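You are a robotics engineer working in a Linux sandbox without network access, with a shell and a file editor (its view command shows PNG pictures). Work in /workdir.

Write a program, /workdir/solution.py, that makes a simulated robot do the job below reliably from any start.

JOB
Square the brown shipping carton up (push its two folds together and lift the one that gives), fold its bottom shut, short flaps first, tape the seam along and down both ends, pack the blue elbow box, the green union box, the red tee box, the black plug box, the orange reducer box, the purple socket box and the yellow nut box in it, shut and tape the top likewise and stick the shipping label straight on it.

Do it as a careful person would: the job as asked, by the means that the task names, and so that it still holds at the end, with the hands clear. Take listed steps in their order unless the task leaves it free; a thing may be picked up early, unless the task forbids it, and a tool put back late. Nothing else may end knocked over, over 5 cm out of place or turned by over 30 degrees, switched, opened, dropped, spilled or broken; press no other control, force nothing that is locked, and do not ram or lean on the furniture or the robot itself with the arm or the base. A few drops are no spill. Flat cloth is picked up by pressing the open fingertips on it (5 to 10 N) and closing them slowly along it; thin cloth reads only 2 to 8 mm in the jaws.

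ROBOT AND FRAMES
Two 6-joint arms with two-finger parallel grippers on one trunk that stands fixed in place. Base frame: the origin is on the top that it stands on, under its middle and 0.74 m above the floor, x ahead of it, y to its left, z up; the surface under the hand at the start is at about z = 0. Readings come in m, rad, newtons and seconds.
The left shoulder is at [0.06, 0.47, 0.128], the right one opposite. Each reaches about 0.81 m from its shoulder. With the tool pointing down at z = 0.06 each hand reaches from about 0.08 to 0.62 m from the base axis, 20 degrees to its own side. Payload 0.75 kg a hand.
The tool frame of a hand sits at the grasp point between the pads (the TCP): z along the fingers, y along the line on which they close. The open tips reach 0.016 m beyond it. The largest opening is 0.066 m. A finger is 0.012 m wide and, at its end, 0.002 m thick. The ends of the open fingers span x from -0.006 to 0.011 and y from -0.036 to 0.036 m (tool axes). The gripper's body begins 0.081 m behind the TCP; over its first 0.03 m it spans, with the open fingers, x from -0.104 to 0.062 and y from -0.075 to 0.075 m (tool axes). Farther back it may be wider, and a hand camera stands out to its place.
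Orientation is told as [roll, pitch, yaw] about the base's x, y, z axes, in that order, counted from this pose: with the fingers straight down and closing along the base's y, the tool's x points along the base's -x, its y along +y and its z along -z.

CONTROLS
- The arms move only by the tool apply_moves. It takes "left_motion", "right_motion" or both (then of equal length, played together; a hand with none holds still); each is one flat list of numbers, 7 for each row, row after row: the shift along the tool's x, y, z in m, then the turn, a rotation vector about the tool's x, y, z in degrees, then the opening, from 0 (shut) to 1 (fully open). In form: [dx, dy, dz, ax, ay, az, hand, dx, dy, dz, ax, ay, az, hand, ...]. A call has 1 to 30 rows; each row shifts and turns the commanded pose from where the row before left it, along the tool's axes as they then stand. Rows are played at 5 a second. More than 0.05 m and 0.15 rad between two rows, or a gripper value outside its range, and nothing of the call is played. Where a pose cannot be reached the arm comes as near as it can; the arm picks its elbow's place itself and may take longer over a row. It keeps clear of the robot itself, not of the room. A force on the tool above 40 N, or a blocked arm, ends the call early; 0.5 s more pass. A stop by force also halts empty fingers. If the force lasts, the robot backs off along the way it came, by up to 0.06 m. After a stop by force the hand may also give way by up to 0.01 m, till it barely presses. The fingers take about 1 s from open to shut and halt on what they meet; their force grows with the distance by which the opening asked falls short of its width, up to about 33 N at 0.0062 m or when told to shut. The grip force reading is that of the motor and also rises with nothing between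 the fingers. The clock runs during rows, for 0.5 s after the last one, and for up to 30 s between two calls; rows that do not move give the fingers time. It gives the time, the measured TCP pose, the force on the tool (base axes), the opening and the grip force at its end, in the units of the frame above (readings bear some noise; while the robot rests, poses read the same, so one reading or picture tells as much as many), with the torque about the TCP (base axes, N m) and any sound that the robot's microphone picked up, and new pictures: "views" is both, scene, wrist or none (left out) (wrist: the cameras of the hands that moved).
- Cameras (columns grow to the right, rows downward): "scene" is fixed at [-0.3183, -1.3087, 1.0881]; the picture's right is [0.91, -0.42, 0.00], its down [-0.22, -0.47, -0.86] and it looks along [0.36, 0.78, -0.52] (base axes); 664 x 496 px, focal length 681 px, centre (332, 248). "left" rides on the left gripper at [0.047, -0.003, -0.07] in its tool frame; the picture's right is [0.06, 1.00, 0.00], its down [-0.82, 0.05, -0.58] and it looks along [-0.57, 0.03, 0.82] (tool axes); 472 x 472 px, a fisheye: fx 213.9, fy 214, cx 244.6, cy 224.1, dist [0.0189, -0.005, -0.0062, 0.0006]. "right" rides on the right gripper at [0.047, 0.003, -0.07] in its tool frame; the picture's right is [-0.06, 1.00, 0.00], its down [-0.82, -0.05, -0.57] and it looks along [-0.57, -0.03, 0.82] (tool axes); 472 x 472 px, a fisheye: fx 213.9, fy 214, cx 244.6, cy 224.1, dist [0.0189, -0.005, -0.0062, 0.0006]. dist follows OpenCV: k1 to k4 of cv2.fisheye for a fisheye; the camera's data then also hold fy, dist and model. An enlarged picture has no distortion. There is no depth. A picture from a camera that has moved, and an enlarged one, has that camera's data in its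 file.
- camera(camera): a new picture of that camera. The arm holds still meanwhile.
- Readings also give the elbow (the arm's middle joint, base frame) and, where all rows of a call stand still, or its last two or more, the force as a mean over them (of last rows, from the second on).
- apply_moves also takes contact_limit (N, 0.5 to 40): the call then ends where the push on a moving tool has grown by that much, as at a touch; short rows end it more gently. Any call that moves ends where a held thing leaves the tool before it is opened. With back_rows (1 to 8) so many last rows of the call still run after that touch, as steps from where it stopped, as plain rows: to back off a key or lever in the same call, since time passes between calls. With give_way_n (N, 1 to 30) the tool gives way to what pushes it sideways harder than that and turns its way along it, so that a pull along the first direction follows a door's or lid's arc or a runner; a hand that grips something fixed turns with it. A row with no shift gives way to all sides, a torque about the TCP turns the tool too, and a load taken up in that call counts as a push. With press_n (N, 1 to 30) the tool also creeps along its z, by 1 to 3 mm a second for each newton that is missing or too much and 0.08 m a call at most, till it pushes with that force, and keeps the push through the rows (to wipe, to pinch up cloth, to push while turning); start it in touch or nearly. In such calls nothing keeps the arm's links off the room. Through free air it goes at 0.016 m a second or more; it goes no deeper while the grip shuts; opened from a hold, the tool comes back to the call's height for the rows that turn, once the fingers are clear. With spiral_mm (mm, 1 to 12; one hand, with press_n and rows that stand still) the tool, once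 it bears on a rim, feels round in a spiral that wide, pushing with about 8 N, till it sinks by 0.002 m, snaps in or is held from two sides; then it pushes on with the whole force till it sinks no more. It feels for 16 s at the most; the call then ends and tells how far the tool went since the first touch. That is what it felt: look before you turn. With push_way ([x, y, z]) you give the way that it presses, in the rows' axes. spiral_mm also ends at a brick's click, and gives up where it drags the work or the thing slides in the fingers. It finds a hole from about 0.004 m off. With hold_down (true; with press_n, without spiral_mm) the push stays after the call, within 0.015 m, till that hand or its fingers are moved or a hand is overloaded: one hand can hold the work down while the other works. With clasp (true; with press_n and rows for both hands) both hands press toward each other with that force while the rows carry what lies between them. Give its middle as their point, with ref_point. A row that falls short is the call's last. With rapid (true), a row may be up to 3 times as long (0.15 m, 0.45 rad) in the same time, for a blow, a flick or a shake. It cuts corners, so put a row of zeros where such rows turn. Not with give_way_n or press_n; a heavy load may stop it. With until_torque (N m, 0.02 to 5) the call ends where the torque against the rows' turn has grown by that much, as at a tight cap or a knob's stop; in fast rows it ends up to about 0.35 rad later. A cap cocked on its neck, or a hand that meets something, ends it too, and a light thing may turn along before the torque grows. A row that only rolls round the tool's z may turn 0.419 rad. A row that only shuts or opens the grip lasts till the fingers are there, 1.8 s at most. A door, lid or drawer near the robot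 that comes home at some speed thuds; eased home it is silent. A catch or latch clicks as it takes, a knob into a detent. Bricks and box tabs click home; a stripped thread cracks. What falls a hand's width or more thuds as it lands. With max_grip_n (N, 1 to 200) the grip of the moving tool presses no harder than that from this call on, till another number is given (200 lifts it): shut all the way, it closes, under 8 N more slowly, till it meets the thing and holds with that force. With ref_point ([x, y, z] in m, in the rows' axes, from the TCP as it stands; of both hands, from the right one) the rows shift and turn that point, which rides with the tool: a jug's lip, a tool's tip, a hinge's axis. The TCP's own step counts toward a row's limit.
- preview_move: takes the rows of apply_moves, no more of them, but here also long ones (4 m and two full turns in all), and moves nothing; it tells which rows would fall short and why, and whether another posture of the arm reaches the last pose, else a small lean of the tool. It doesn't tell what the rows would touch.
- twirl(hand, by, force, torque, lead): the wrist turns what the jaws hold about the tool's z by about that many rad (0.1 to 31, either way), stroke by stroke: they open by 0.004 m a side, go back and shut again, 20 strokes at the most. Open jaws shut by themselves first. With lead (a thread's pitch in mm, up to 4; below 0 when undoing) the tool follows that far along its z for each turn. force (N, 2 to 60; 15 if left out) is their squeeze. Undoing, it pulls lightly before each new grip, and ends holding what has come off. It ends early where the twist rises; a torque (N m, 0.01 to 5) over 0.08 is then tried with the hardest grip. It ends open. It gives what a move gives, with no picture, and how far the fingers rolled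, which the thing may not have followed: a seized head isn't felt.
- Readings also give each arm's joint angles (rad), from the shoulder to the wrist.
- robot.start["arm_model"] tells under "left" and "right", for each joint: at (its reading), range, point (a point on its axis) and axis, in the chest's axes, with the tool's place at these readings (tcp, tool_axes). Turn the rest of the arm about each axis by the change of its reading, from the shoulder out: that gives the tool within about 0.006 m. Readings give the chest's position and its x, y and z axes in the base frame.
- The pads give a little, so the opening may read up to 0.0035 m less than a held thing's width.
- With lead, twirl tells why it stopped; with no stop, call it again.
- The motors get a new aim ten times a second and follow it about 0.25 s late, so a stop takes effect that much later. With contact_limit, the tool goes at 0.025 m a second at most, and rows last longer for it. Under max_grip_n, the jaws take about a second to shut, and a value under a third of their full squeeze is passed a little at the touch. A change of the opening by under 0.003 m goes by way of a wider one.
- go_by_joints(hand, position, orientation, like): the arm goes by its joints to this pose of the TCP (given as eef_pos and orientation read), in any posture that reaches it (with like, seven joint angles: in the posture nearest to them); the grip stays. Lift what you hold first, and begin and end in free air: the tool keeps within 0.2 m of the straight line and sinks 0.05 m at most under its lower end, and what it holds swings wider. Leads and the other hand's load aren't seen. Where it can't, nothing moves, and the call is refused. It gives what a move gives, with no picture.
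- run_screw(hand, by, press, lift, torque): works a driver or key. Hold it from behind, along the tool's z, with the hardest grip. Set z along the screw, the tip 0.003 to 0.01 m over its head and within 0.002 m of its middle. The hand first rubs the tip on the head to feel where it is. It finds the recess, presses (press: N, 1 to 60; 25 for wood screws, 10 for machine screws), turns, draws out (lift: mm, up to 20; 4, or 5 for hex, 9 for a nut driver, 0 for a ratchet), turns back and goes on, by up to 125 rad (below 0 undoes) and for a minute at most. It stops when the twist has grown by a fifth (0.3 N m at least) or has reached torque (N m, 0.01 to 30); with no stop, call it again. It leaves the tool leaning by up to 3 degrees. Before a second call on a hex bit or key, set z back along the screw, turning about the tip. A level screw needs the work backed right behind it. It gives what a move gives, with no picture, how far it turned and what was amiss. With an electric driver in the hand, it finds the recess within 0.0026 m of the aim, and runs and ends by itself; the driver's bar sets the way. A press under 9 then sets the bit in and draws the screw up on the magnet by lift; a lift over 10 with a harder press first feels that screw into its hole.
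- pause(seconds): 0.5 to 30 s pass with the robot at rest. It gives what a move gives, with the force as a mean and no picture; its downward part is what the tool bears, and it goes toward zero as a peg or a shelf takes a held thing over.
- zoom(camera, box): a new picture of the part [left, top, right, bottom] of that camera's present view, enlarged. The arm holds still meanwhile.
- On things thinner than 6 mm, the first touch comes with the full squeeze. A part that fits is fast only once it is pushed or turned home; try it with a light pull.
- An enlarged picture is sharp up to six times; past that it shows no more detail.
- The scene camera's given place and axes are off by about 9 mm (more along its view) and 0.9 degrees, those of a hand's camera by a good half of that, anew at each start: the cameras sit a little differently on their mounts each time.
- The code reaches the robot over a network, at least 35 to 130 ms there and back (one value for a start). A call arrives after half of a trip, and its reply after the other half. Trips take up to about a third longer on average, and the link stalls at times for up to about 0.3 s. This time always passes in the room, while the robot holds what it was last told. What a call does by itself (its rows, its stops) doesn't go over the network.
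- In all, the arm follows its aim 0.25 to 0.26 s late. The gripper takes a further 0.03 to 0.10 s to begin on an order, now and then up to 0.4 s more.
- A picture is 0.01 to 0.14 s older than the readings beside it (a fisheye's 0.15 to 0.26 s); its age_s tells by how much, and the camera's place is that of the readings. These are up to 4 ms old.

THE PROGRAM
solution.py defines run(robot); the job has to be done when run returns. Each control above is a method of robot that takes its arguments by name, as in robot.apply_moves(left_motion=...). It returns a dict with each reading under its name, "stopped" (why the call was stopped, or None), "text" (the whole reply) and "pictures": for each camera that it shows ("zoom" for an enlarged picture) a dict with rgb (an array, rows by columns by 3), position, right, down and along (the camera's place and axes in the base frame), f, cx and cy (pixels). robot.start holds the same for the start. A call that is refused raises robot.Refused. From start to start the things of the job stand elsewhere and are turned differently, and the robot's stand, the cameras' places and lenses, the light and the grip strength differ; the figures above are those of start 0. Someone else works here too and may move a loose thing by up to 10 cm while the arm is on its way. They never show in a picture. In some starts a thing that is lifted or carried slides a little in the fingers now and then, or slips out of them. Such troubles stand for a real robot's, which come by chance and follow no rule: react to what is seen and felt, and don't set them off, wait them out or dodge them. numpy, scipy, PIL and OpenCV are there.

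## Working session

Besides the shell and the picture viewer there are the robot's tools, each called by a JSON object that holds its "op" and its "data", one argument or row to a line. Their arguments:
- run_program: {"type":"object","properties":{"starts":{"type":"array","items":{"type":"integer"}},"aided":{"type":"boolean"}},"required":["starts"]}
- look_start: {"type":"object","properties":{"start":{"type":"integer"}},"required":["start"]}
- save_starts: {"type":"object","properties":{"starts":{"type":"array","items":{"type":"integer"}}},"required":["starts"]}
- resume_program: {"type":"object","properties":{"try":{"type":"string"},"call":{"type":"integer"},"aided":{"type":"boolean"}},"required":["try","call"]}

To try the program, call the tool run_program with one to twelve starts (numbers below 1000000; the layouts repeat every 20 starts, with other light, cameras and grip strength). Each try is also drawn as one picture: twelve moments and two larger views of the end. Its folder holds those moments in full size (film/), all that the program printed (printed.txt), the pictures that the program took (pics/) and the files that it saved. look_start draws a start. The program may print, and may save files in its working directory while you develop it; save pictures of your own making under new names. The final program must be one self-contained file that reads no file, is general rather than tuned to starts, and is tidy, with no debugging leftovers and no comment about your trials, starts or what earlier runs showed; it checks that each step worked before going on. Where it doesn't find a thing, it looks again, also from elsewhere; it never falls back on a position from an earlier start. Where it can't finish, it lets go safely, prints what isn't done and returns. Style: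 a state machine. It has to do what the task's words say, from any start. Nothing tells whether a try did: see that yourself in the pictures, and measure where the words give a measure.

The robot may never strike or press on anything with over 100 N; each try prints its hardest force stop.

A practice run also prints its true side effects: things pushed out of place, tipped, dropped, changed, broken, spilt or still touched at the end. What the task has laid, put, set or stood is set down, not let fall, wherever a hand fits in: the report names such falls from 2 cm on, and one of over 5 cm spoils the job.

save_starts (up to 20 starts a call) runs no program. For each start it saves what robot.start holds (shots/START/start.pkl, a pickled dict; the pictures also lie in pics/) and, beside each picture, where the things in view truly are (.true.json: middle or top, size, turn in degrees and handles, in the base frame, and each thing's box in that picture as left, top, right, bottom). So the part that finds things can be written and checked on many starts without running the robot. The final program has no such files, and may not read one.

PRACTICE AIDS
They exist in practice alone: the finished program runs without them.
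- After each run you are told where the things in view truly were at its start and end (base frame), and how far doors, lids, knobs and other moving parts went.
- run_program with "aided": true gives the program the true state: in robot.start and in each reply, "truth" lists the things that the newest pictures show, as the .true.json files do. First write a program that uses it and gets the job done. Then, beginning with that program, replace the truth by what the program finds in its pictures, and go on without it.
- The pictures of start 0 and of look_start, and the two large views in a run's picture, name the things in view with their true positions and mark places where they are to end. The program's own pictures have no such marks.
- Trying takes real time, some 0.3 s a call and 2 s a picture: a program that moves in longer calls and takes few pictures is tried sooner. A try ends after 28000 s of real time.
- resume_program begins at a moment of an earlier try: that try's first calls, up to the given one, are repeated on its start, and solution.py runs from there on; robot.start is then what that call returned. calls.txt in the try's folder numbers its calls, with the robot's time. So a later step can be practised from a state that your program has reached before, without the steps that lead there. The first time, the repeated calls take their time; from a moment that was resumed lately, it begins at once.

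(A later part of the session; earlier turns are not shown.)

{"op": "run_program", "data": {
  "starts": [40,41,42,43,44,45,46,48,49,51,58,59],
  "aided": true
}}

```text
start 40: the program ran to its end; ended at 1163 s after 629 calls; force stops 1, the hardest at 46 N; side effects: none; picture: runs/091_start40/film.png
truly, at the start (base frame, m): brown shipping carton middle [0.282, 0.129, 0.002], turned -74.0 degrees; blue elbow box middle [0.271, 0.304, 0.018], turned 67.0 degrees; brown shipping carton inside top [0.239, 0.117, 0.079], turned -74.0 degrees; green union box middle [0.476, 0.09, 0.018], turned 132.0 degrees; red tee box middle [0.359, 0.332, 0.018], turned 120.0 degrees; black plug box middle [0.463, 0.178, 0.018], turned 139.0 degrees; orange reducer box middle [0.188, 0.378, 0.018], turned -2.0 degrees; purple socket box middle [0.523, 0.38, 0.018], turned -111.0 degrees; yellow nut box middle [0.285, 0.446, 0.018], turned 159.0 degrees; shipping label middle [0.268, -0.219, 0.075], turned -90.0 degrees; red tape gun middle [0.382, -0.39, 0.029], turned -13.0 degrees; label feeder middle [0.294, -0.219, 0.038], turned -90.0 degrees; brown shipping carton left top flap middle [0.354, 0.185, 0.008], turned to 0.0 degrees (shut 90.0, open 0.0); brown shipping carton left wall middle [0.272, 0.162, 0.008], turned to 2.0 degrees (shut 90.0, open 0.0); brown shipping carton front top flap middle [0.367, 0.152, 0.002], turned to 0.0 degrees (shut 90.0, open 0.0); brown shipping carton left bottom flap middle [0.191, 0.14, 0.008], turned to 0.0 degrees (shut 90.0, open 0.0)
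truly, at the end (base frame, m): brown shipping carton middle [0.375, 0.05, 0.052], turned -41.0 degrees; shipping label middle [0.314, -0.034, 0.105], turned 49.0 degrees; red tape gun middle [0.385, -0.396, 0.029], turned -15.0 degrees; label feeder middle [0.294, -0.219, 0.038], turned -90.0 degrees; brown shipping carton right wall middle [0.408, -0.081, 0.052], turned to 90.0 degrees (shut 90.0, open 0.0); brown shipping carton right top flap middle [0.38, -0.056, 0.099], turned to 90.0 degrees (shut 90.0, open 0.0); brown shipping carton left top flap middle [0.268, 0.041, 0.099], turned to 90.0 degrees (shut 90.0, open 0.0); brown shipping carton left wall middle [0.24, 0.066, 0.052], turned to 90.0 degrees (shut 90.0, open 0.0); brown shipping carton back wall middle [0.274, -0.066, 0.052], turned to 90.0 degrees (shut 90.0, open 0.0); brown shipping carton back top flap middle [0.299, -0.037, 0.103], turned to 90.3 degrees (shut 90.0, open 0.0); brown shipping carton front top flap middle [0.35, 0.021, 0.103], turned to 90.2 degrees (shut 90.0, open 0.0); orange t-shirt middle [0.23, -0.793, 0.026]
truly, parts that move: brown shipping carton left top flap turns from 90 (shut) to 0 (open) degrees: 0 at the start, 0 to 97.6 on the way, 90 at the end; brown shipping carton left wall turns from 90 (shut) to 0 (open) degrees: 2 at the start, 2 to 135 on the way, 90 at the end; brown shipping carton front top flap turns from 90 (shut) to 0 (open) degrees: 0 at the start, -84.3 to 90.3 on the way, 90.2 at the end; brown shipping carton left bottom flap turns from 90 (shut) to 0 (open) degrees: 0 at the start, 0 to 100.2 on the way, 89.7 at the end; brown shipping carton front bottom flap turns from 90 (shut) to 0 (open) degrees: 0 at the start, -2.2 to 90.3 on the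 way, 90 at the end; brown shipping carton back wall turns from 90 (shut) to 0 (open) degrees: 178 at the start, 45 to 178 on the way, 90 at the end; brown shipping carton right wall turns from 90 (shut) to 0 (open) degrees: 2 at the start, 2 to 135 on the way, 90 at the end; brown shipping carton back bottom flap turns from 90 (shut) to 0 (open) degrees: 0 at the start, -3.3 to 90.3 on the way, 90 at the end
take_gun: a move was stopped: stopped in row 8 (right hand): the force on the tool passed its limit at 46 N (the readings are from after the stop); the commanded pose is now the measured one
The carton is packed, sealed and labelled.

start 41: the program ran to its end; ended at 679 s after 342 calls; force stops 4, the hardest at 40 N; side effects: oc gun is still touched; picture: runs/091_start41/film.png
truly, at the start (base frame, m): brown shipping carton middle [0.18, 0.066, 0.002], turned -86.0 degrees; blue elbow box middle [0.288, 0.231, 0.018], turned 93.0 degrees; brown shipping carton inside top [0.135, 0.062, 0.079], turned -86.0 degrees; green union box middle [0.455, 0.255, 0.018], turned 0.0 degrees; red tee box middle [0.179, 0.283, 0.018], turned -67.0 degrees; black plug box middle [0.384, 0.334, 0.018], turned 122.0 degrees; orange reducer box middle [0.074, 0.299, 0.018], turned -124.0 degrees; purple socket box middle [0.064, 0.202, 0.018], turned 83.0 degrees; yellow nut box middle [0.294, 0.379, 0.018], turned 58.0 degrees; shipping label middle [0.297, -0.29, 0.075], turned -74.0 degrees; brown shipping carton back top flap middle [0.28, -0.077, 0.011], turned to 0.0 degrees (shut 90.0, open 0.0); brown shipping carton front top flap middle [0.268, 0.072, 0.002], turned to 0.0 degrees (shut 90.0, open 0.0); brown shipping carton left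 top flap middle [0.262, 0.107, 0.008], turned to 0.0 degrees (shut 90.0, open 0.0); brown shipping carton back wall middle [0.191, -0.084, 0.011], turned to 178.0 degrees (shut 90.0, open 0.0); brown shipping carton left wall middle [0.177, 0.101, 0.008], turned to 2.0 degrees (shut 90.0, open 0.0); brown shipping carton right wall middle [0.194, -0.119, 0.004], turned to 2.0 degrees (shut 90.0, open 0.0)
truly, at the end (base frame, m): brown shipping carton middle [0.242, -0.127, 0.127], turned -38.0 degrees; blue elbow box middle [0.478, 0.341, 0.018], turned 0.0 degrees; brown shipping carton inside top [0.289, -0.066, 0.171], turned -38.0 degrees; green union box middle [0.456, 0.255, 0.018], turned -1.0 degrees; red tee box middle [0.432, 0.412, 0.018], turned 121.0 degrees; black plug box middle [0.388, 0.361, 0.018], turned 134.0 degrees; orange reducer box middle [0.074, 0.299, 0.018], turned -124.0 degrees; purple socket box middle [0.034, 0.216, 0.018], turned 60.0 degrees; yellow nut box middle [0.346, 0.453, 0.018], turned 60.0 degrees; shipping label middle [0.297, -0.29, 0.075], turned -74.0 degrees; red tape gun middle [0.32, -0.432, 0.183], turned -180.0 degrees; label feeder middle [0.322, -0.283, 0.038], turned -74.0 degrees; brown shipping carton right wall middle [0.38, -0.137, 0.127], turned to 87.5 degrees (shut 90.0, open 0.0); brown shipping carton right bottom flap middle [0.351, -0.113, 0.174], turned to 88.7 degrees (shut 90.0, open 0.0); brown shipping carton front bottom flap middle [0.261, -0.103, 0.2], turned to 52.9 degrees (shut 90.0, open 0.0); brown shipping carton right top flap middle [0.38, -0.137, 0.042], turned to 0.2 degrees (shut 90.0, open 0.0)
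truly, parts that move: brown shipping carton back top flap turns from 90 (shut) to 0 (open) degrees: 0 at the start, 0 to 2.1 on the way, 2.1 at the end; brown shipping carton front top flap turns from 90 (shut) to 0 (open) degrees: 0 at the start, -2.2 to 0 on the way, -2.2 at the end; brown shipping carton left top flap turns from 90 (shut) to 0 (open) degrees: 0 at the start, 0 to 0.8 on the way, 0.8 at the end; brown shipping carton back wall turns from 90 (shut) to 0 (open) degrees: 178 at the start, 45 to 178 on the way, 92.5 at the end; brown shipping carton left wall turns from 90 (shut) to 0 (open) degrees: 2 at the start, 2 to 135 on the way, 87.5 at the end; brown shipping carton right wall turns from 90 (shut) to 0 (open) degrees: 2 at the start, 2 to 135 on the way, 87.5 at the end; brown shipping carton left bottom flap turns from 90 (shut) to 0 (open) degrees: 0 at the start, 0 to 101.4 on the way, 88.7 at the end; brown shipping carton front bottom flap turns from 90 (shut) to 0 (open) degrees: 0 at the start, -3.2 to 90.3 on the way, 52.9 at the end
square: a move was stopped: stopped in row 3 (right hand): the force on the tool passed its limit at 40 N (the readings are from after the stop); the commanded pose is now the measured one
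square: a move was stopped: stopped in row 3 (right hand): the force on the tool passed its limit at 40 N (the readings are from after the stop); the commanded pose is now the measured one
square: a move was stopped: stopped in row 3 (right hand): the force on the tool passed its limit at 40 N (the readings are from after the stop); the commanded pose is now the measured one
square: a move was stopped: stopped in row 3 (right hand): the force on the tool passed its limit at 40 N (the readings are from after the stop); the commanded pose is now the measured one
tape: the right arm has no way to do this
return_gun: the right arm has no way to do this
return_gun: the right arm has no way to do this
return_gun: the right arm has no way to do this
return_gun: the right arm has no way to do this
return_gun: the right arm has no way to do this
Not done: tape the bottom, pack the boxes, fold the top, tape the top, stick the label on straight and flat

start 42: the program ran to its end; ended at 1304 s after 681 calls; force stops 0; side effects: none; picture: runs/091_start42/film.png
truly, at the start (base frame, m): brown shipping carton middle [0.307, 0.112, 0.002], turned -79.0 degrees; blue elbow box middle [0.214, 0.41, 0.018], turned -96.0 degrees; brown shipping carton inside top [0.263, 0.104, 0.079], turned -79.0 degrees; green union box middle [0.561, 0.32, 0.018], turned 167.0 degrees; red tee box middle [0.405, 0.283, 0.018], turned 99.0 degrees; black plug box middle [0.303, 0.304, 0.018], turned -114.0 degrees; orange reducer box middle [0.426, 0.385, 0.018], turned -32.0 degrees; purple socket box middle [0.118, 0.233, 0.018], turned -48.0 degrees; yellow nut box middle [0.39, 0.498, 0.018], turned 64.0 degrees; shipping label middle [0.34, -0.22, 0.075],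 turned -94.0 degrees; brown shipping carton back wall middle [0.335, -0.035, 0.011], turned to 178.0 degrees (shut 90.0, open 0.0); brown shipping carton back bottom flap middle [0.248, -0.052, 0.011], turned to 0.0 degrees (shut 90.0, open 0.0); brown shipping carton back top flap middle [0.423, -0.018, 0.011], turned to 0.0 degrees (shut 90.0, open 0.0); brown shipping carton front bottom flap middle [0.22, 0.095, 0.002], turned to 0.0 degrees (shut 90.0, open 0.0); brown shipping carton left wall middle [0.3, 0.147, 0.008], turned to 2.0 degrees (shut 90.0, open 0.0); brown shipping carton left bottom flap middle [0.217, 0.131, 0.008], turned to 0.0 degrees (shut 90.0, open 0.0)
truly, at the end (base frame, m): brown shipping carton middle [0.37, 0.053, 0.052], turned -38.0 degrees; shipping label middle [0.312, -0.033, 0.105], turned 52.0 degrees; red tape gun middle [0.337, -0.433, 0.029], turned 34.0 degrees; label feeder middle [0.365, -0.222, 0.038], turned -94.0 degrees; brown shipping carton right top flap middle [0.381, -0.052, 0.099], turned to 90.0 degrees (shut 90.0, open 0.0); brown shipping carton right wall middle [0.411, -0.076, 0.052], turned to 90.0 degrees (shut 90.0, open 0.0); brown shipping carton back wall middle [0.275, -0.068, 0.052], turned to 90.0 degrees (shut 90.0, open 0.0); brown shipping carton back top flap middle [0.299, -0.038, 0.103], turned to 90.3 degrees (shut 90.0, open 0.0); brown shipping carton left top flap middle [0.264, 0.038, 0.099], turned to 90.0 degrees (shut 90.0, open 0.0); brown shipping carton front top flap middle [0.346, 0.023, 0.103], turned to 90.2 degrees (shut 90.0, open 0.0); brown shipping carton left wall middle [0.234, 0.061, 0.052], turned to 90.0 degrees (shut 90.0, open 0.0); orange t-shirt middle [0.23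, -0.793, 0.026]
truly, parts that move: brown shipping carton back wall turns from 90 (shut) to 0 (open) degrees: 178 at the start, 45 to 178 on the way, 90 at the end; brown shipping carton back bottom flap turns from 90 (shut) to 0 (open) degrees: 0 at the start, -2.3 to 90.3 on the way, 90 at the end; brown shipping carton back top flap turns from 90 (shut) to 0 (open) degrees: 0 at the start, -87.9 to 90.4 on the way, 90.3 at the end; brown shipping carton front bottom flap turns from 90 (shut) to 0 (open) degrees: 0 at the start, 0 to 90.3 on the way, 90 at the end; brown shipping carton left wall turns from 90 (shut) to 0 (open) degrees: 2 at the start, 2 to 135 on the way, 90 at the end; brown shipping carton left bottom flap turns from 90 (shut) to 0 (open) degrees: 0 at the start, 0 to 102.6 on the way, 89.7 at the end; brown shipping carton left top flap turns from 90 (shut) to 0 (open) degrees: 0 at the start, 0 to 101.6 on the way, 90 at the end; brown shipping carton front top flap turns from 90 (shut) to 0 (open) degrees: 0 at the start, -85.5 to 90.3 on the way, 90.2 at the end
tape: the right arm has no way to do this
tape: the right arm has no way to do this
The carton is packed, sealed and labelled.

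start 43: the program ran to its end; ended at 1395 s after 717 calls; force stops 1, the hardest at 40 N; side effects: none; picture: runs/091_start43/film.png
truly, at the start (base frame, m): brown shipping carton middle [0.335, 0.054, 0.002], turned -92.0 degrees; blue elbow box middle [0.09, 0.319, 0.018], turned -146.0 degrees; brown shipping carton inside top [0.29, 0.056, 0.079], turned -92.0 degrees; green union box middle [0.424, 0.428, 0.018], turned -91.0 degrees; red tee box middle [0.394, 0.314, 0.018], turned 160.0 degrees; black plug box middle [0.165, 0.222, 0.018], turned 73.0 degrees; orange reducer box middle [0.187, 0.328, 0.018], turned 77.0 degrees; purple socket box middle [0.071, 0.217, 0.018], turned 2.0 degrees; yellow nut box middle [0.252, 0.241, 0.018], turned 55.0 degrees; shipping label middle [0.227, -0.267, 0.075], turned -106.0 degrees; brown shipping carton front bottom flap middle [0.246, 0.058, 0.002], turned to 0.0 degrees (shut 90.0, open 0.0); brown shipping carton left bottom flap middle [0.252, 0.093, 0.008], turned to 0.0 degrees (shut 90.0, open 0.0); brown shipping carton left wall middle [0.336, 0.089, 0.008], turned to 2.0 degrees (shut 90.0, open 0.0); brown shipping carton back wall middle [0.329, -0.096, 0.011], turned to 178.0 degrees (shut 90.0, open 0.0); brown shipping carton back bottom flap middle [0.24, -0.092, 0.011], turned to 0.0 degrees (shut 90.0, open 0.0); brown shipping carton front top flap middle [0.424, 0.05, 0.002], turned to 0.0 degrees (shut 90.0, open 0.0)
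truly, at the end (base frame, m): brown shipping carton middle [0.354, 0.022, 0.057], turned -47.0 degrees; shipping label middle [0.286, -0.059, 0.106], turned 42.0 degrees; red tape gun middle [0.467, -0.448, 0.029], turned 14.0 degrees; label feeder middle [0.252, -0.274, 0.038], turned -106.0 degrees; brown shipping carton right wall middle [0.376, -0.114, 0.054], turned to 87.6 degrees (shut 90.0, open 0.0); brown shipping carton right top flap middle [0.348, -0.088, 0.101], turned to 89.9 degrees (shut 90.0, open 0.0); brown shipping carton back top flap middle [0.273, -0.062, 0.104], turned to 89.9 degrees (shut 90.0, open 0.0); brown shipping carton back wall middle [0.246, -0.087, 0.052], turned to 92.4 degrees (shut 90.0, open 0.0); brown shipping carton left wall middle [0.224, 0.049, 0.054], turned to 87.6 degrees (shut 90.0, open 0.0); brown shipping carton left top flap middle [0.25, 0.022, 0.101], turned to 89.9 degrees (shut 90.0, open 0.0); brown shipping carton front top flap middle [0.325, -0.005, 0.106], turned to 90.2 degrees (shut 90.0, open 0.0); brown shipping carton back bottom flap middle [0.275, -0.06, 0.002], turned to 88.5 degrees (shut 90.0, open 0.0)
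truly, parts that move: brown shipping carton front bottom flap turns from 90 (shut) to 0 (open) degrees: 0 at the start, -1.6 to 90.3 on the way, 88.3 at the end; brown shipping carton left bottom flap turns from 90 (shut) to 0 (open) degrees: 0 at the start, 0 to 98.7 on the way, 89.6 at the end; brown shipping carton left wall turns from 90 (shut) to 0 (open) degrees: 2 at the start, 2 to 135 on the way, 87.6 at the end; brown shipping carton back wall turns from 90 (shut) to 0 (open) degrees: 178 at the start, 45 to 178 on the way, 92.4 at the end; brown shipping carton back bottom flap turns from 90 (shut) to 0 (open) degrees: 0 at the start, -1.6 to 90.3 on the way, 88.5 at the end; brown shipping carton front top flap turns from 90 (shut) to 0 (open) degrees: 0 at the start, -91.2 to 90.3 on the way, 90.2 at the end; brown shipping carton back top flap turns from 90 (shut) to 0 (open) degrees: 0 at the start, -75.7 to 90.3 on the way, 89.9 at the end; brown shipping carton left top flap turns from 90 (shut) to 0 (open) degrees: 0 at the start, 0 to 100.7 on the way, 89.9 at the end
turn_over: a move was stopped: stopped in row 22 (right hand): the force on the tool passed its limit at 40 N (the readings are from after the stop); the commanded pose is now the measured one
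pack: the blue slipped out of the fingers
pack: the left hand jammed at 'above'
pack: the left hand jammed at 'above'
pack: the left hand jammed at 'above'
pack: the left hand jammed at 'above'
pack: the left hand jammed at 'above'
fold: a move was stopped: stopped in row 16 (right hand): the arm was blocked (hand on something outside); the commanded pose is now the measured one
The carton is packed, sealed and labelled.

start 44: the program ran to its end; ended at 762 s after 375 calls; force stops 4, the hardest at 57 N; side effects: green union box was let fall 3 cm into its place; picture: runs/091_start44/film.png
truly, at the start (base frame, m): brown shipping carton middle [0.308, 0.052, 0.002], turned -83.0 degrees; blue elbow box middle [0.357, 0.365, 0.018], turned 173.0 degrees; brown shipping carton inside top [0.263, 0.047, 0.079], turned -83.0 degrees; green union box middle [0.259, 0.45, 0.018], turned -59.0 degrees; red tee box middle [0.125, 0.249, 0.018], turned -162.0 degrees; black plug box middle [0.062, 0.328, 0.018], turned -2.0 degrees; orange reducer box middle [0.221, 0.338, 0.018], turned -26.0 degrees; purple socket box middle [0.484, 0.371, 0.018], turned -23.0 degrees; yellow nut box middle [0.349, 0.243, 0.018], turned 74.0 degrees; shipping label middle [0.102, -0.268, 0.075], turned -58.0 degrees; red tape gun middle [0.375, -0.471, 0.029], turned -7.0 degrees; label feeder middle [0.124, -0.254, 0.038], turned -58.0 degrees; brown shipping carton right wall middle [0.329, -0.132, 0.004], turned to 2.0 degrees (shut 90.0, open 0.0); brown shipping carton right top flap middle [0.413, -0.122, 0.004], turned to -0.0 degrees (shut 90.0, open 0.0); brown shipping carton right bottom flap middle [0.245, -0.141, 0.004], turned to -0.0 degrees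 (shut 90.0, open 0.0); brown shipping carton left wall middle [0.304, 0.087, 0.008], turned to 2.0 degrees (shut 90.0, open 0.0)
truly, at the end (base frame, m): brown shipping carton middle [0.371, 0.008, 0.061], turned -54.0 degrees; blue elbow box middle [0.3, -0.081, 0.026], turned -147.0 degrees; green union box middle [0.254, 0.444, 0.018], turned -60.0 degrees; red tee box middle [0.125, 0.249, 0.018], turned -162.0 degrees; black plug box middle [0.062, 0.328, 0.018], turned -2.0 degrees; orange reducer box middle [0.221, 0.338, 0.018], turned -26.0 degrees; purple socket box middle [0.484, 0.371, 0.018], turned -23.0 degrees; yellow nut box middle [0.349, 0.243, 0.018], turned 74.0 degrees; shipping label middle [0.102, -0.268, 0.075], turned -58.0 degrees; red tape gun middle [0.373, -0.476, 0.029], turned -26.0 degrees; brown shipping carton right top flap middle [0.373, -0.134, 0.142], turned to -0.0 degrees (shut 90.0, open 0.0); brown shipping carton right wall middle [0.377, -0.131, 0.057], turned to 87.4 degrees (shut 90.0, open 0.0); label feeder middle [0.124, -0.254, 0.038], turned -58.0 degrees; brown shipping carton back top flap middle [0.222, -0.109, 0.123], turned to -54.3 degrees (shut 90.0, open 0.0); brown shipping carton right bottom flap middle [0.355, -0.099, 0.01], turned to 89.6 degrees (shut 90.0, open 0.0); brown shipping carton back wall middle [0.251, -0.088, 0.052], turned to 92.6 degrees (shut 90.0, open 0.0)
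truly, parts that move: brown shipping carton right wall turns from 90 (shut) to 0 (open) degrees: 2 at the start, 2 to 135 on the way, 87.4 at the end; brown shipping carton right top flap turns from 90 (shut) to 0 (open) degrees: -0 at the start, -0 to -0 on the way, -0 at the end; brown shipping carton right bottom flap turns from 90 (shut) to 0 (open) degrees: -0 at the start, -0 to 101.3 on the way, 89.6 at the end; brown shipping carton left wall turns from 90 (shut) to 0 (open) degrees: 2 at the start, 2 to 135 on the way, 87.4 at the end; brown shipping carton left top flap turns from 90 (shut) to 0 (open) degrees: 0 at the start, 0 to 0 on the way, 0 at the end; brown shipping carton back wall turns from 90 (shut) to 0 (open) degrees: 178 at the start, 45 to 178 on the way, 92.6 at the end; brown shipping carton left bottom flap turns from 90 (shut) to 0 (open) degrees: 0 at the start, -0.2 to 101.9 on the way, 89.6 at the end; brown shipping carton front bottom flap turns from 90 (shut) to 0 (open) degrees: 0 at the start, -2.3 to 90.3 on the way, 86.7 at the end
check_tape: the tape has gaps
pack: the green slipped out of the fingers
pack: a move was stopped: stopped in row 5 (left hand): the force on the tool passed its limit at 48 N (the readings are from after the stop); the commanded pose is now the measured one
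pack: a move was stopped: stopped in row 5 (left hand): the force on the tool passed its limit at 57 N (the readings are from after the stop); the commanded pose is now the measured one
pack: a move was stopped: stopped in row 5 (left hand): the force on the tool passed its limit at 52 N (the readings are from after the stop); the commanded pose is now the measured one
pack: a move was stopped: stopped in row 5 (left hand): the force on the tool passed its limit at 52 N (the readings are from after the stop); the commanded pose is now the measured one
Not done: pack the boxes, fold the top, tape the top, stick the label on straight and flat

start 45: the program ran to its end; ended at 1505 s after 816 calls; force stops 0; side effects: none; picture: runs/091_start45/film.png
truly, at the start (base frame, m): brown shipping carton middle [0.374, 0.078, 0.002], turned -87.0 degrees; blue elbow box middle [0.114, 0.024, 0.018], turned 70.0 degrees; brown shipping carton inside top [0.329, 0.076, 0.079], turned -87.0 degrees; green union box middle [0.146, 0.151, 0.018], turned -47.0 degrees; red tee box middle [0.539, 0.394, 0.018], turned -82.0 degrees; black plug box middle [0.371, 0.35, 0.018], turned -35.0 degrees; orange reducer box middle [0.14, 0.275, 0.018], turned 74.0 degrees; purple socket box middle [0.265, 0.276, 0.018], turned 42.0 degrees; yellow nut box middle [0.257, 0.497, 0.018], turned 90.0 degrees; shipping label middle [0.322, -0.246, 0.075], turned -90.0 degrees; red tape gun middle [0.351, -0.431, 0.029], turned 7.0 degrees; label feeder middle [0.348, -0.247, 0.038], turned -90.0 degrees; orange t-shirt middle [0.23, -0.793, 0.026]; brown shipping carton right top flap middle [0.467, -0.103, 0.004], turned to -0.0 degrees (shut 90.0, open 0.0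); brown shipping carton back wall middle [0.38, -0.071, 0.011], turned to 178.0 degrees (shut 90.0, open 0.0); brown shipping carton left wall middle [0.372, 0.113, 0.008], turned to 2.0 degrees (shut 90.0, open 0.0)
truly, at the end (base frame, m): brown shipping carton middle [0.385, 0.036, 0.056], turned -48.0 degrees; shipping label middle [0.315, -0.042, 0.106], turned 42.0 degrees; red tape gun middle [0.349, -0.434, 0.029], turned 25.0 degrees; label feeder middle [0.348, -0.247, 0.038], turned -90.0 degrees; brown shipping carton right wall middle [0.404, -0.101, 0.054], turned to 87.6 degrees (shut 90.0, open 0.0); brown shipping carton right top flap middle [0.377, -0.074, 0.101], turned to 89.9 degrees (shut 90.0, open 0.0); brown shipping carton back top flap middle [0.302, -0.046, 0.104], turned to 90.1 degrees (shut 90.0, open 0.0); brown shipping carton back wall middle [0.275, -0.071, 0.052], turned to 92.4 degrees (shut 90.0, open 0.0); brown shipping carton left wall middle [0.256, 0.066, 0.054], turned to 87.6 degrees (shut 90.0, open 0.0); brown shipping carton left top flap middle [0.281, 0.038, 0.101], turned to 89.9 degrees (shut 90.0, open 0.0); brown shipping carton front top flap middle [0.356, 0.01, 0.105], turned to 90.2 degrees (shut 90.0, open 0.0); brown shipping carton back bottom flap middle [0.304, -0.045, 0.002], turned to 88.8 degrees (shut 90.0, open 0.0); carton leaflet middle [0.601, 0.075, 0.133], turned -88.0 degrees
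truly, parts that move: brown shipping carton right top flap turns from 90 (shut) to 0 (open) degrees: -0 at the start, -0 to 100 on the way, 89.9 at the end; brown shipping carton back wall turns from 90 (shut) to 0 (open) degrees: 178 at the start, 45 to 178 on the way, 92.4 at the end; brown shipping carton left wall turns from 90 (shut) to 0 (open) degrees: 2 at the start, 2 to 135 on the way, 87.6 at the end; brown shipping carton left bottom flap turns from 90 (shut) to 0 (open) degrees: 0 at the start, -0.6 to 101.3 on the way, 89.6 at the end; brown shipping carton left top flap turns from 90 (shut) to 0 (open) degrees: 0 at the start, 0 to 101.6 on the way, 89.9 at the end; brown shipping carton right bottom flap turns from 90 (shut) to 0 (open) degrees: -0 at the start, -0 to 96.7 on the way, 89.6 at the end; brown shipping carton front bottom flap turns from 90 (shut) to 0 (open) degrees: 0 at the start, -5.7 to 90.3 on the way, 88.6 at the end; brown shipping carton front top flap turns from 90 (shut) to 0 (open) degrees: 0 at the start, -75 to 90.3 on the way, 90.2 at the end
make_room: the purple slipped out of the fingers
pack: the left hand jammed at 'above'
pack: the yellow slipped out of the fingers
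pack: the left hand jammed at 'down'
check_tape: the tape has gaps
check_tape: the tape has gaps
Not done: tape the top

start 46: the program ran to its end; ended at 600 s after 289 calls; force stops 0; side effects: none; picture: runs/091_start46/film.png
truly, at the start (base frame, m): brown shipping carton middle [0.349, 0.099, 0.002], turned -98.0 degrees; blue elbow box middle [0.578, 0.348, 0.018], turned -56.0 degrees; brown shipping carton inside top [0.305, 0.105, 0.079], turned -98.0 degrees; green union box middle [0.316, 0.399, 0.018], turned 119.0 degrees; red tee box middle [0.453, 0.318, 0.018], turned -164.0 degrees; black plug box middle [0.194, 0.311, 0.018], turned -46.0 degrees; orange reducer box middle [0.17, 0.091, 0.018], turned 84.0 degrees; purple socket box middle [0.362, 0.3, 0.018], turned 101.0 degrees; yellow nut box middle [0.232, 0.419, 0.018], turned 61.0 degrees; shipping label middle [0.237, -0.243, 0.075], turned -84.0 degrees; red tape gun middle [0.355, -0.391, 0.029], turned 1.0 degrees; label feeder middle [0.262, -0.24, 0.038], turned -84.0 degrees; orange t-shirt middle [0.23, -0.793, 0.026]; brown shipping carton right top flap middle [0.407, -0.096, 0.004], turned to -0.0 degrees (shut 90.0, open 0.0); brown shipping carton right wall middle [0.323, -0.084, 0.004], turned to 2.0 degrees (shut 90.0, open 0.0)
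truly, at the end (base frame, m): brown shipping carton middle [0.269, -0.099, 0.127], turned -34.0 degrees; blue elbow box middle [0.578, 0.348, 0.018], turned -56.0 degrees; brown shipping carton inside top [0.312, -0.036, 0.171], turned -34.0 degrees; green union box middle [0.316, 0.399, 0.018], turned 119.0 degrees; red tee box middle [0.453, 0.318, 0.018], turned -164.0 degrees; black plug box middle [0.114, 0.217, 0.018], turned -91.0 degrees; orange reducer box middle [0.113, 0.114, 0.018], turned -1.0 degrees; purple socket box middle [0.41, 0.395, 0.018], turned 60.0 degrees; yellow nut box middle [0.288, 0.511, 0.018], turned 61.0 degrees; shipping label middle [0.237, -0.243, 0.075], turned -84.0 degrees; red tape gun middle [0.32, -0.465, 0.029], turned -25.0 degrees; label feeder middle [0.262, -0.24, 0.038], turned -84.0 degrees; brown shipping carton right wall middle [0.407, -0.1, 0.127], turned to 87.4 degrees (shut 90.0, open 0.0); brown shipping carton right bottom flap middle [0.376, -0.077, 0.174], turned to 89.6 degrees (shut 90.0, open 0.0); brown shipping carton front bottom flap middle [0.29, -0.068, 0.18], turned to 86.2 degrees (shut 90.0, open 0.0); brown shipping carton right top flap middle [0.407, -0.1, 0.042], turned to 0.0 degrees (shut 90.0, open 0.0)
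truly, parts that move: brown shipping carton right top flap turns from 90 (shut) to 0 (open) degrees: -0 at the start, -0 to -0 on the way, 0 at the end; brown shipping carton right wall turns from 90 (shut) to 0 (open) degrees: 2 at the start, 2 to 135 on the way, 87.4 at the end; brown shipping carton left wall turns from 90 (shut) to 0 (open) degrees: 2 at the start, 2 to 135 on the way, 87.6 at the end; brown shipping carton left bottom flap turns from 90 (shut) to 0 (open) degrees: 0 at the start, 0 to 100.6 on the way, 89.6 at the end; brown shipping carton left top flap turns from 90 (shut) to 0 (open) degrees: 0 at the start, 0 to 0 on the way, 0 at the end; brown shipping carton front bottom flap turns from 90 (shut) to 0 (open) degrees: 0 at the start, -7.2 to 90.3 on the way, 86.2 at the end; brown shipping carton front top flap turns from 90 (shut) to 0 (open) degrees: 0 at the start, 0 to 1.1 on the way, 1.1 at the end; brown shipping carton back wall turns from 90 (shut) to 0 (open) degrees: 178 at the start, 45 to 178 on the way, 92.6 at the end
return_gun: the right arm has no way to do this
return_gun: the right arm has no way to do this
return_gun: the right arm has no way to do this
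return_gun: the right arm has no way to do this
return_gun: the right arm has no way to do this
Not done: tape the bottom, pack the boxes, fold the top, tape the top, stick the label on straight and flat

start 48: the program ran to its end; ended at 1414 s after 679 calls; force stops 1, the hardest at 42 N; side effects: none; picture: runs/091_start48/film.png
truly, at the start (base frame, m): brown shipping carton middle [0.359, 0.103, 0.002], turned -95.0 degrees; blue elbow box middle [0.235, 0.339, 0.018], turned 86.0 degrees; brown shipping carton inside top [0.315, 0.107, 0.079], turned -95.0 degrees; green union box middle [0.453, 0.286, 0.018], turned -178.0 degrees; red tee box middle [0.574, 0.31, 0.018], turned 158.0 degrees; black plug box middle [0.256, 0.484, 0.018], turned 179.0 degrees; orange reducer box middle [0.102, 0.188, 0.018], turned -174.0 degrees; purple socket box middle [0.365, 0.495, 0.018], turned 124.0 degrees; yellow nut box middle [0.337, 0.311, 0.018], turned -133.0 degrees; shipping label middle [0.272, -0.227, 0.075], turned -84.0 degrees; red tape gun middle [0.476, -0.427, 0.029], turned -9.0 degrees; label feeder middle [0.298, -0.224, 0.038], turned -84.0 degrees; orange t-shirt middle [0.23, -0.793, 0.026]; brown shipping carton left wall middle [0.362, 0.138, 0.008], turned to 2.0 degrees (shut 90.0, open 0.0); brown shipping carton left bottom flap middle [0.278, 0.146, 0.008], turned to 0.0 degrees (shut 90.0, open 0.0); brown shipping carton left top flap middle [0.447, 0.13, 0.008], turned to 0.0 degrees (shut 90.0, open 0.0)
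truly, at the end (base frame, m): brown shipping carton middle [0.249, -0.039, 0.002], turned -59.0 degrees; blue elbow box middle [0.307, 0.397, 0.018], turned 90.0 degrees; brown shipping carton inside top [0.21, -0.061, 0.079], turned -59.0 degrees; green union box middle [0.473, 0.31, 0.018], turned -149.0 degrees; red tee box middle [0.574, 0.31, 0.018], turned 158.0 degrees; black plug box middle [0.256, 0.484, 0.018], turned 179.0 degrees; orange reducer box middle [0.102, 0.188, 0.018], turned -174.0 degrees; purple socket box middle [0.365, 0.495, 0.018], turned 124.0 degrees; yellow nut box middle [0.396, 0.383, 0.018], turned -90.0 degrees; shipping label middle [0.272, -0.227, 0.075], turned -84.0 degrees; red tape gun middle [0.475, -0.433, 0.029], turned -23.0 degrees; label feeder middle [0.298, -0.224, 0.038], turned -84.0 degrees; brown shipping carton right wall middle [0.307, -0.138, 0.079], turned to 87.4 degrees (shut 90.0, open 0.0); brown shipping carton right bottom flap middle [0.248, -0.129, 0.08], turned to 89.8 degrees (shut 90.0, open 0.0); brown shipping carton right top flap middle [0.38, -0.094, 0.078], turned to 1.1 degrees (shut 90.0, open 0.0); brown shipping carton left top flap middle [0.267, 0.098, 0.079], turned to 0.2 degrees (shut 90.0, open 0.0)
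truly, parts that move: brown shipping carton left wall turns from 90 (shut) to 0 (open) degrees: 2 at the start, 2 to 135 on the way, 87.4 at the end; brown shipping carton left bottom flap turns from 90 (shut) to 0 (open) degrees: 0 at the start, -0.1 to 101.9 on the way, 89.8 at the end; brown shipping carton left top flap turns from 90 (shut) to 0 (open) degrees: 0 at the start, 0 to 0.2 on the way, 0.2 at the end; brown shipping carton front bottom flap turns from 90 (shut) to 0 (open) degrees: 0 at the start, -3.3 to 90.3 on the way, 90.1 at the end; brown shipping carton front top flap turns from 90 (shut) to 0 (open) degrees: 0 at the start, 0 to 0 on the way, 0 at the end; brown shipping carton back bottom flap turns from 90 (shut) to 0 (open) degrees: 0 at the start, -4 to 90.3 on the way, 90.1 at the end; brown shipping carton right bottom flap turns from 90 (shut) to 0 (open) degrees: -0 at the start, -0 to 101.1 on the way, 89.8 at the end; brown shipping carton back wall turns from 90 (shut) to 0 (open) degrees: 178 at the start, 45 to 178 on the way, 92.6 at the end
turn_over: a move was stopped: stopped in row 3 (right hand): the force on the tool passed its limit at 42 N (the readings are from after the stop); the commanded pose is now the measured one
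splay: the long flaps do not stay open
splay: the carton does not stay in one place
splay: the carton does not stay in one place
splay: the carton does not stay in one place
splay: the carton does not stay in one place
Not done: pack the boxes, fold the top, tape the top, stick the label on straight and flat

start 49: the program ran to its end; ended at 1320 s after 715 calls; force stops 0; side effects: none; picture: runs/091_start49/film.png
truly, at the start (base frame, m): brown shipping carton middle [0.369, 0.089, 0.002], turned -98.0 degrees; blue elbow box middle [0.298, 0.318, 0.018], turned 89.0 degrees; brown shipping carton inside top [0.324, 0.095, 0.079], turned -98.0 degrees; green union box middle [0.243, 0.453, 0.018], turned -90.0 degrees; red tee box middle [0.523, 0.339, 0.018], turned -179.0 degrees; black plug box middle [0.377, 0.307, 0.018], turned -127.0 degrees; orange reducer box middle [0.45, 0.423, 0.018], turned -51.0 degrees; purple socket box middle [0.125, 0.21, 0.018], turned 145.0 degrees; yellow nut box middle [0.174, 0.36, 0.018], turned -12.0 degrees; shipping label middle [0.255, -0.223, 0.075], turned -104.0 degrees; red tape gun middle [0.357, -0.44, 0.029], turned -7.0 degrees; label feeder middle [0.28, -0.229, 0.038], turned -104.0 degrees; brown shipping carton left bottom flap middle [0.289, 0.136, 0.008], turned to 0.0 degrees (shut 90.0, open 0.0); brown shipping carton left wall middle [0.373, 0.124, 0.008], turned to 2.0 degrees (shut 90.0, open 0.0); orange t-shirt middle [0.23, -0.793, 0.026]; brown shipping carton front bottom flap middle [0.281, 0.102, 0.002], turned to 0.0 degrees (shut 90.0, open 0.0)
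truly, at the end (base frame, m): brown shipping carton middle [0.375, 0.015, 0.053], turned -53.0 degrees; shipping label middle [0.296, -0.057, 0.105], turned 37.0 degrees; red tape gun middle [0.358, -0.447, 0.029], turned -16.0 degrees; label feeder middle [0.28, -0.229, 0.038], turned -104.0 degrees; brown shipping carton right wall middle [0.382, -0.123, 0.053], turned to 87.7 degrees (shut 90.0, open 0.0); brown shipping carton right top flap middle [0.358, -0.093, 0.1], turned to 89.9 degrees (shut 90.0, open 0.0); brown shipping carton back top flap middle [0.286, -0.059, 0.103], turned to 90.2 degrees (shut 90.0, open 0.0); brown shipping carton back wall middle [0.255, -0.082, 0.052], turned to 92.3 degrees (shut 90.0, open 0.0); brown shipping carton left wall middle [0.248, 0.056, 0.053], turned to 87.7 degrees (shut 90.0, open 0.0); brown shipping carton left top flap middle [0.272, 0.026, 0.1], turned to 89.9 degrees (shut 90.0, open 0.0); brown shipping carton front top flap middle [0.344, -0.008, 0.103], turned to 90.2 degrees (shut 90.0, open 0.0); brown shipping carton back bottom flap middle [0.286, -0.059, 0.002], turned to 89.8 degrees (shut 90.0, open 0.0); orange t-shirt middle [0.23, -0.793, 0.026]
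truly, parts that move: brown shipping carton left bottom flap turns from 90 (shut) to 0 (open) degrees: 0 at the start, 0 to 101.9 on the way, 89.7 at the end; brown shipping carton left wall turns from 90 (shut) to 0 (open) degrees: 2 at the start, 2 to 135 on the way, 87.7 at the end; brown shipping carton front bottom flap turns from 90 (shut) to 0 (open) degrees: 0 at the start, -2.2 to 90.3 on the way, 89.7 at the end; brown shipping carton left top flap turns from 90 (shut) to 0 (open) degrees: 0 at the start, 0 to 99.9 on the way, 89.9 at the end; brown shipping carton right top flap turns from 90 (shut) to 0 (open) degrees: -0 at the start, -0 to 98.9 on the way, 89.9 at the end; brown shipping carton front top flap turns from 90 (shut) to 0 (open) degrees: 0 at the start, -80.6 to 90.3 on the way, 90.2 at the end; brown shipping carton back bottom flap turns from 90 (shut) to 0 (open) degrees: 0 at the start, -3.4 to 90.3 on the way, 89.8 at the end; brown shipping carton right bottom flap turns from 90 (shut) to 0 (open) degrees: -0 at the start, -0 to 96.2 on the way, 89.6 at the end
make_room: the blue slipped out of the fingers
check_tape: the tape has gaps
The carton is packed, sealed and labelled.

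start 51: the program ran to its end; ended at 341 s after 186 calls; force stops 0; side effects: none; picture: runs/091_start51/film.png
truly, at the start (base frame, m): brown shipping carton middle [0.348, 0.081, 0.002], turned -84.0 degrees; blue elbow box middle [0.357, 0.284, 0.018], turned -81.0 degrees; brown shipping carton inside top [0.303, 0.077, 0.079], turned -84.0 degrees; green union box middle [0.266, 0.449, 0.018], turned -173.0 degrees; red tee box middle [0.135, 0.048, 0.018], turned 167.0 degrees; black plug box middle [0.233, 0.343, 0.018], turned 175.0 degrees; orange reducer box middle [0.547, 0.212, 0.018], turned -9.0 degrees; purple socket box middle [0.142, 0.165, 0.018], turned 52.0 degrees; yellow nut box middle [0.454, 0.305, 0.018], turned 163.0 degrees; shipping label middle [0.372, -0.276, 0.075], turned -101.0 degrees; red tape gun middle [0.455, -0.487, 0.029], turned 1.0 degrees; label feeder middle [0.398, -0.281, 0.038], turned -101.0 degrees; brown shipping carton right wall middle [0.366, -0.103, 0.004], turned to 2.0 degrees (shut 90.0, open 0.0); brown shipping carton right bottom flap middle [0.282, -0.111, 0.004], turned to -0.0 degrees (shut 90.0, open 0.0); brown shipping carton left wall middle [0.344, 0.116, 0.008], turned to 2.0 degrees (shut 90.0, open 0.0); brown shipping carton back wall middle [0.363, -0.068, 0.011], turned to 178.0 degrees (shut 90.0, open 0.0)
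truly, at the end (base frame, m): brown shipping carton middle [0.292, 0.123, 0.002], turned -100.0 degrees; blue elbow box middle [0.384, 0.382, 0.018], turned -121.0 degrees; green union box middle [0.266, 0.449, 0.018], turned -173.0 degrees; red tee box middle [0.085, 0.1, 0.018], turned -1.0 degrees; black plug box middle [0.233, 0.343, 0.018], turned 175.0 degrees; orange reducer box middle [0.547, 0.212, 0.018], turned -9.0 degrees; purple socket box middle [0.118, 0.191, 0.018], turned 91.0 degrees; yellow nut box middle [0.454, 0.305, 0.018], turned 163.0 degrees; shipping label middle [0.372, -0.276, 0.075], turned -101.0 degrees; label feeder middle [0.398, -0.281, 0.038], turned -101.0 degrees; red tape gun middle [0.455, -0.487, 0.029], turned 1.0 degrees; brown shipping carton left wall middle [0.307, 0.207, 0.075], turned to 69.7 degrees (shut 90.0, open 0.0); brown shipping carton left top flap middle [0.391, 0.192, 0.075], turned to 0.0 degrees (shut 90.0, open 0.0); brown shipping carton left bottom flap middle [0.223, 0.222, 0.075], turned to 0.0 degrees (shut 90.0, open 0.0); brown shipping carton back wall middle [0.282, 0.072, 0.146], turned to 110.3 degrees (shut 90.0, open 0.0); brown shipping carton back top flap middle [0.37, 0.056, 0.146], turned to 0.0 degrees (shut 90.0, open 0.0)
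truly, parts that move: brown shipping carton right wall turns from 90 (shut) to 0 (open) degrees: 2 at the start, 2 to 135 on the way, 69.7 at the end; brown shipping carton right bottom flap turns from 90 (shut) to 0 (open) degrees: -0 at the start, -0 to -0 on the way, 0 at the end; brown shipping carton left wall turns from 90 (shut) to 0 (open) degrees: 2 at the start, 2 to 135 on the way, 69.7 at the end; brown shipping carton back wall turns from 90 (shut) to 0 (open) degrees: 178 at the start, 45 to 178 on the way, 110.3 at the end; brown shipping carton left top flap turns from 90 (shut) to 0 (open) degrees: 0 at the start, 0 to 0 on the way, 0 at the end; brown shipping carton left bottom flap turns from 90 (shut) to 0 (open) degrees: 0 at the start, 0 to 0 on the way, 0 at the end; brown shipping carton front top flap turns from 90 (shut) to 0 (open) degrees: 0 at the start, 0 to 0 on the way, 0 at the end; brown shipping carton front bottom flap turns from 90 (shut) to 0 (open) degrees: 0 at the start, 0 to 0.1 on the way, 0.1 at the end
square: the carton did not stay square
square: the right arm has no way to do this
square: the right arm has no way to do this
square: the right arm has no way to do this
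square: the right arm has no way to do this
Not done: square the carton, fold the bottom, tape the bottom, pack the boxes, fold the top, tape the top, stick the label on straight and flat

start 58: the program ran to its end; ended at 1194 s after 626 calls; force stops 0; side effects: none; picture: runs/091_start58/film.png
truly, at the start (base frame, m): brown shipping carton middle [0.332, 0.102, 0.002], turned -83.0 degrees; blue elbow box middle [0.578, 0.381, 0.018], turned -113.0 degrees; brown shipping carton inside top [0.287, 0.096, 0.079], turned -83.0 degrees; green union box middle [0.096, 0.302, 0.018], turned -29.0 degrees; red tee box middle [0.288, 0.373, 0.018], turned -111.0 degrees; black plug box middle [0.376, 0.433, 0.018], turned 132.0 degrees; orange reducer box middle [0.237, 0.264, 0.018], turned 14.0 degrees; purple socket box middle [0.242, 0.517, 0.018], turned -142.0 degrees; yellow nut box middle [0.378, 0.3, 0.018], turned 43.0 degrees; shipping label middle [0.33, -0.223, 0.075], turned -85.0 degrees; red tape gun middle [0.465, -0.431, 0.029], turned -5.0 degrees; label feeder middle [0.356, -0.221, 0.038], turned -85.0 degrees; brown shipping carton left wall middle [0.327, 0.137, 0.008], turned to 2.0 degrees (shut 90.0, open 0.0); brown shipping carton left top flap middle [0.412, 0.147, 0.008], turned to 0.0 degrees (shut 90.0, open 0.0); brown shipping carton left bottom flap middle [0.243, 0.126, 0.008], turned to 0.0 degrees (shut 90.0, open 0.0); brown shipping carton front top flap middle [0.42, 0.113, 0.002], turned to 0.0 degrees (shut 90.0, open 0.0)
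truly, at the end (base frame, m): brown shipping carton middle [0.356, 0.055, 0.052], turned -41.0 degrees; shipping label middle [0.33, 0.015, 0.105], turned 50.0 degrees; red tape gun middle [0.471, -0.439, 0.029], turned -15.0 degrees; label feeder middle [0.356, -0.22, 0.038], turned -84.0 degrees; brown shipping carton right wall middle [0.391, -0.076, 0.052], turned to 90.1 degrees (shut 90.0, open 0.0); brown shipping carton right top flap middle [0.362, -0.051, 0.099], turned to 90.0 degrees (shut 90.0, open 0.0); brown shipping carton left top flap middle [0.25, 0.045, 0.099], turned to 90.0 degrees (shut 90.0, open 0.0); brown shipping carton front top flap middle [0.332, 0.026, 0.103], turned to 90.3 degrees (shut 90.0, open 0.0); brown shipping carton left wall middle [0.221, 0.07, 0.052], turned to 90.1 degrees (shut 90.0, open 0.0); brown shipping carton back wall middle [0.256, -0.061, 0.052], turned to 89.9 degrees (shut 90.0, open 0.0); brown shipping carton back top flap middle [0.281, -0.032, 0.103], turned to 90.1 degrees (shut 90.0, open 0.0); orange t-shirt middle [0.23, -0.793, 0.026]; brown shipping carton left bottom flap middle [0.25, 0.045, 0.005], turned to 89.7 degrees (shut 90.0, open 0.0)
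truly, parts that move: brown shipping carton left wall turns from 90 (shut) to 0 (open) degrees: 2 at the start, 2 to 135 on the way, 90.1 at the end; brown shipping carton left top flap turns from 90 (shut) to 0 (open) degrees: 0 at the start, 0 to 99.7 on the way, 90 at the end; brown shipping carton left bottom flap turns from 90 (shut) to 0 (open) degrees: 0 at the start, -0.5 to 99.5 on the way, 89.7 at the end; brown shipping carton front top flap turns from 90 (shut) to 0 (open) degrees: 0 at the start, -83.2 to 90.3 on the way, 90.3 at the end; brown shipping carton front bottom flap turns from 90 (shut) to 0 (open) degrees: 0 at the start, -3.2 to 90.3 on the way, 90 at the end; brown shipping carton back wall turns from 90 (shut) to 0 (open) degrees: 178 at the start, 45 to 178 on the way, 89.9 at the end; brown shipping carton back bottom flap turns from 90 (shut) to 0 (open) degrees: 0 at the start, -2.8 to 90.3 on the way, 90 at the end; brown shipping carton right bottom flap turns from 90 (shut) to 0 (open) degrees: -0 at the start, -0 to 96.6 on the way, 89.7 at the end
The carton is packed, sealed and labelled.

start 59: the program ran to its end; ended at 1120 s after 598 calls; force stops 0; side effects: none; picture: runs/091_start59/film.png
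truly, at the start (base frame, m): brown shipping carton middle [0.295, 0.059, 0.002], turned -95.0 degrees; blue elbow box middle [0.113, 0.099, 0.018], turned 82.0 degrees; brown shipping carton inside top [0.251, 0.063, 0.079], turned -95.0 degrees; green union box middle [0.26, 0.3, 0.018], turned -64.0 degrees; red tee box middle [0.13, 0.214, 0.018], turned -139.0 degrees; black plug box middle [0.139, 0.334, 0.018], turned -136.0 degrees; orange reducer box middle [0.349, 0.333, 0.018], turned 14.0 degrees; purple socket box middle [0.382, 0.238, 0.018], turned 40.0 degrees; yellow nut box middle [0.259, 0.454, 0.018], turned -33.0 degrees; shipping label middle [0.174, -0.283, 0.075], turned -78.0 degrees; red tape gun middle [0.465, -0.364, 0.029], turned 20.0 degrees; label feeder middle [0.2, -0.278, 0.038], turned -78.0 degrees; brown shipping carton right top flap middle [0.365, -0.132, 0.004], turned to -0.0 degrees (shut 90.0, open 0.0); brown shipping carton right wall middle [0.28, -0.126, 0.004], turned to 2.0 degrees (shut 90.0, open 0.0); brown shipping carton back top flap middle [0.372, -0.098, 0.011], turned to 0.0 degrees (shut 90.0, open 0.0); brown shipping carton back wall middle [0.283, -0.09, 0.011], turned to 178.0 degrees (shut 90.0, open 0.0)
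truly, at the end (base frame, m): brown shipping carton middle [0.369, 0.024, 0.052], turned -49.0 degrees; shipping label middle [0.294, -0.054, 0.11], turned 41.0 degrees; red tape gun middle [0.469, -0.361, 0.029], turned 38.0 degrees; label feeder middle [0.2, -0.278, 0.038], turned -78.0 degrees; brown shipping carton right wall middle [0.386, -0.114, 0.055], turned to 87.6 degrees (shut 90.0, open 0.0); brown shipping carton right top flap middle [0.362, -0.084, 0.102], turned to 89.7 degrees (shut 90.0, open 0.0); brown shipping carton back top flap middle [0.287, -0.055, 0.108], turned to 89.9 degrees (shut 90.0, open 0.0); brown shipping carton back wall middle [0.257, -0.082, 0.058], turned to 92.4 degrees (shut 90.0, open 0.0); brown shipping carton left top flap middle [0.267, 0.029, 0.102], turned to 89.7 degrees (shut 90.0, open 0.0); brown shipping carton left wall middle [0.239, 0.055, 0.055], turned to 87.6 degrees (shut 90.0, open 0.0); brown shipping carton back bottom flap middle [0.284, -0.058, 0.005], turned to 87.7 degrees (shut 90.0, open 0.0); brown shipping carton front top flap middle [0.342, 0.0, 0.105], turned to 89.0 degrees (shut 90.0, open 0.0)
truly, parts that move: brown shipping carton right top flap turns from 90 (shut) to 0 (open) degrees: -0 at the start, -0 to 100.9 on the way, 89.7 at the end; brown shipping carton right wall turns from 90 (shut) to 0 (open) degrees: 2 at the start, 2 to 135 on the way, 87.6 at the end; brown shipping carton back top flap turns from 90 (shut) to 0 (open) degrees: 0 at the start, -95.1 to 90.3 on the way, 89.9 at the end; brown shipping carton back wall turns from 90 (shut) to 0 (open) degrees: 178 at the start, 45 to 178 on the way, 92.4 at the end; brown shipping carton left wall turns from 90 (shut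) to 0 (open) degrees: 2 at the start, 2 to 135 on the way, 87.6 at the end; brown shipping carton left top flap turns from 90 (shut) to 0 (open) degrees: 0 at the start, 0 to 97.5 on the way, 89.7 at the end; brown shipping carton left bottom flap turns from 90 (shut) to 0 (open) degrees: 0 at the start, 0 to 100.7 on the way, 89.6 at the end; brown shipping carton front bottom flap turns from 90 (shut) to 0 (open) degrees: 0 at the start, 0 to 90.3 on the way, 87.6 at the end
pack: the left hand jammed at 'above'
pack: the left hand jammed at 'above'
pack: the left hand jammed at 'above'
pack: the left hand jammed at 'above'
The carton is packed, sealed and labelled.
```

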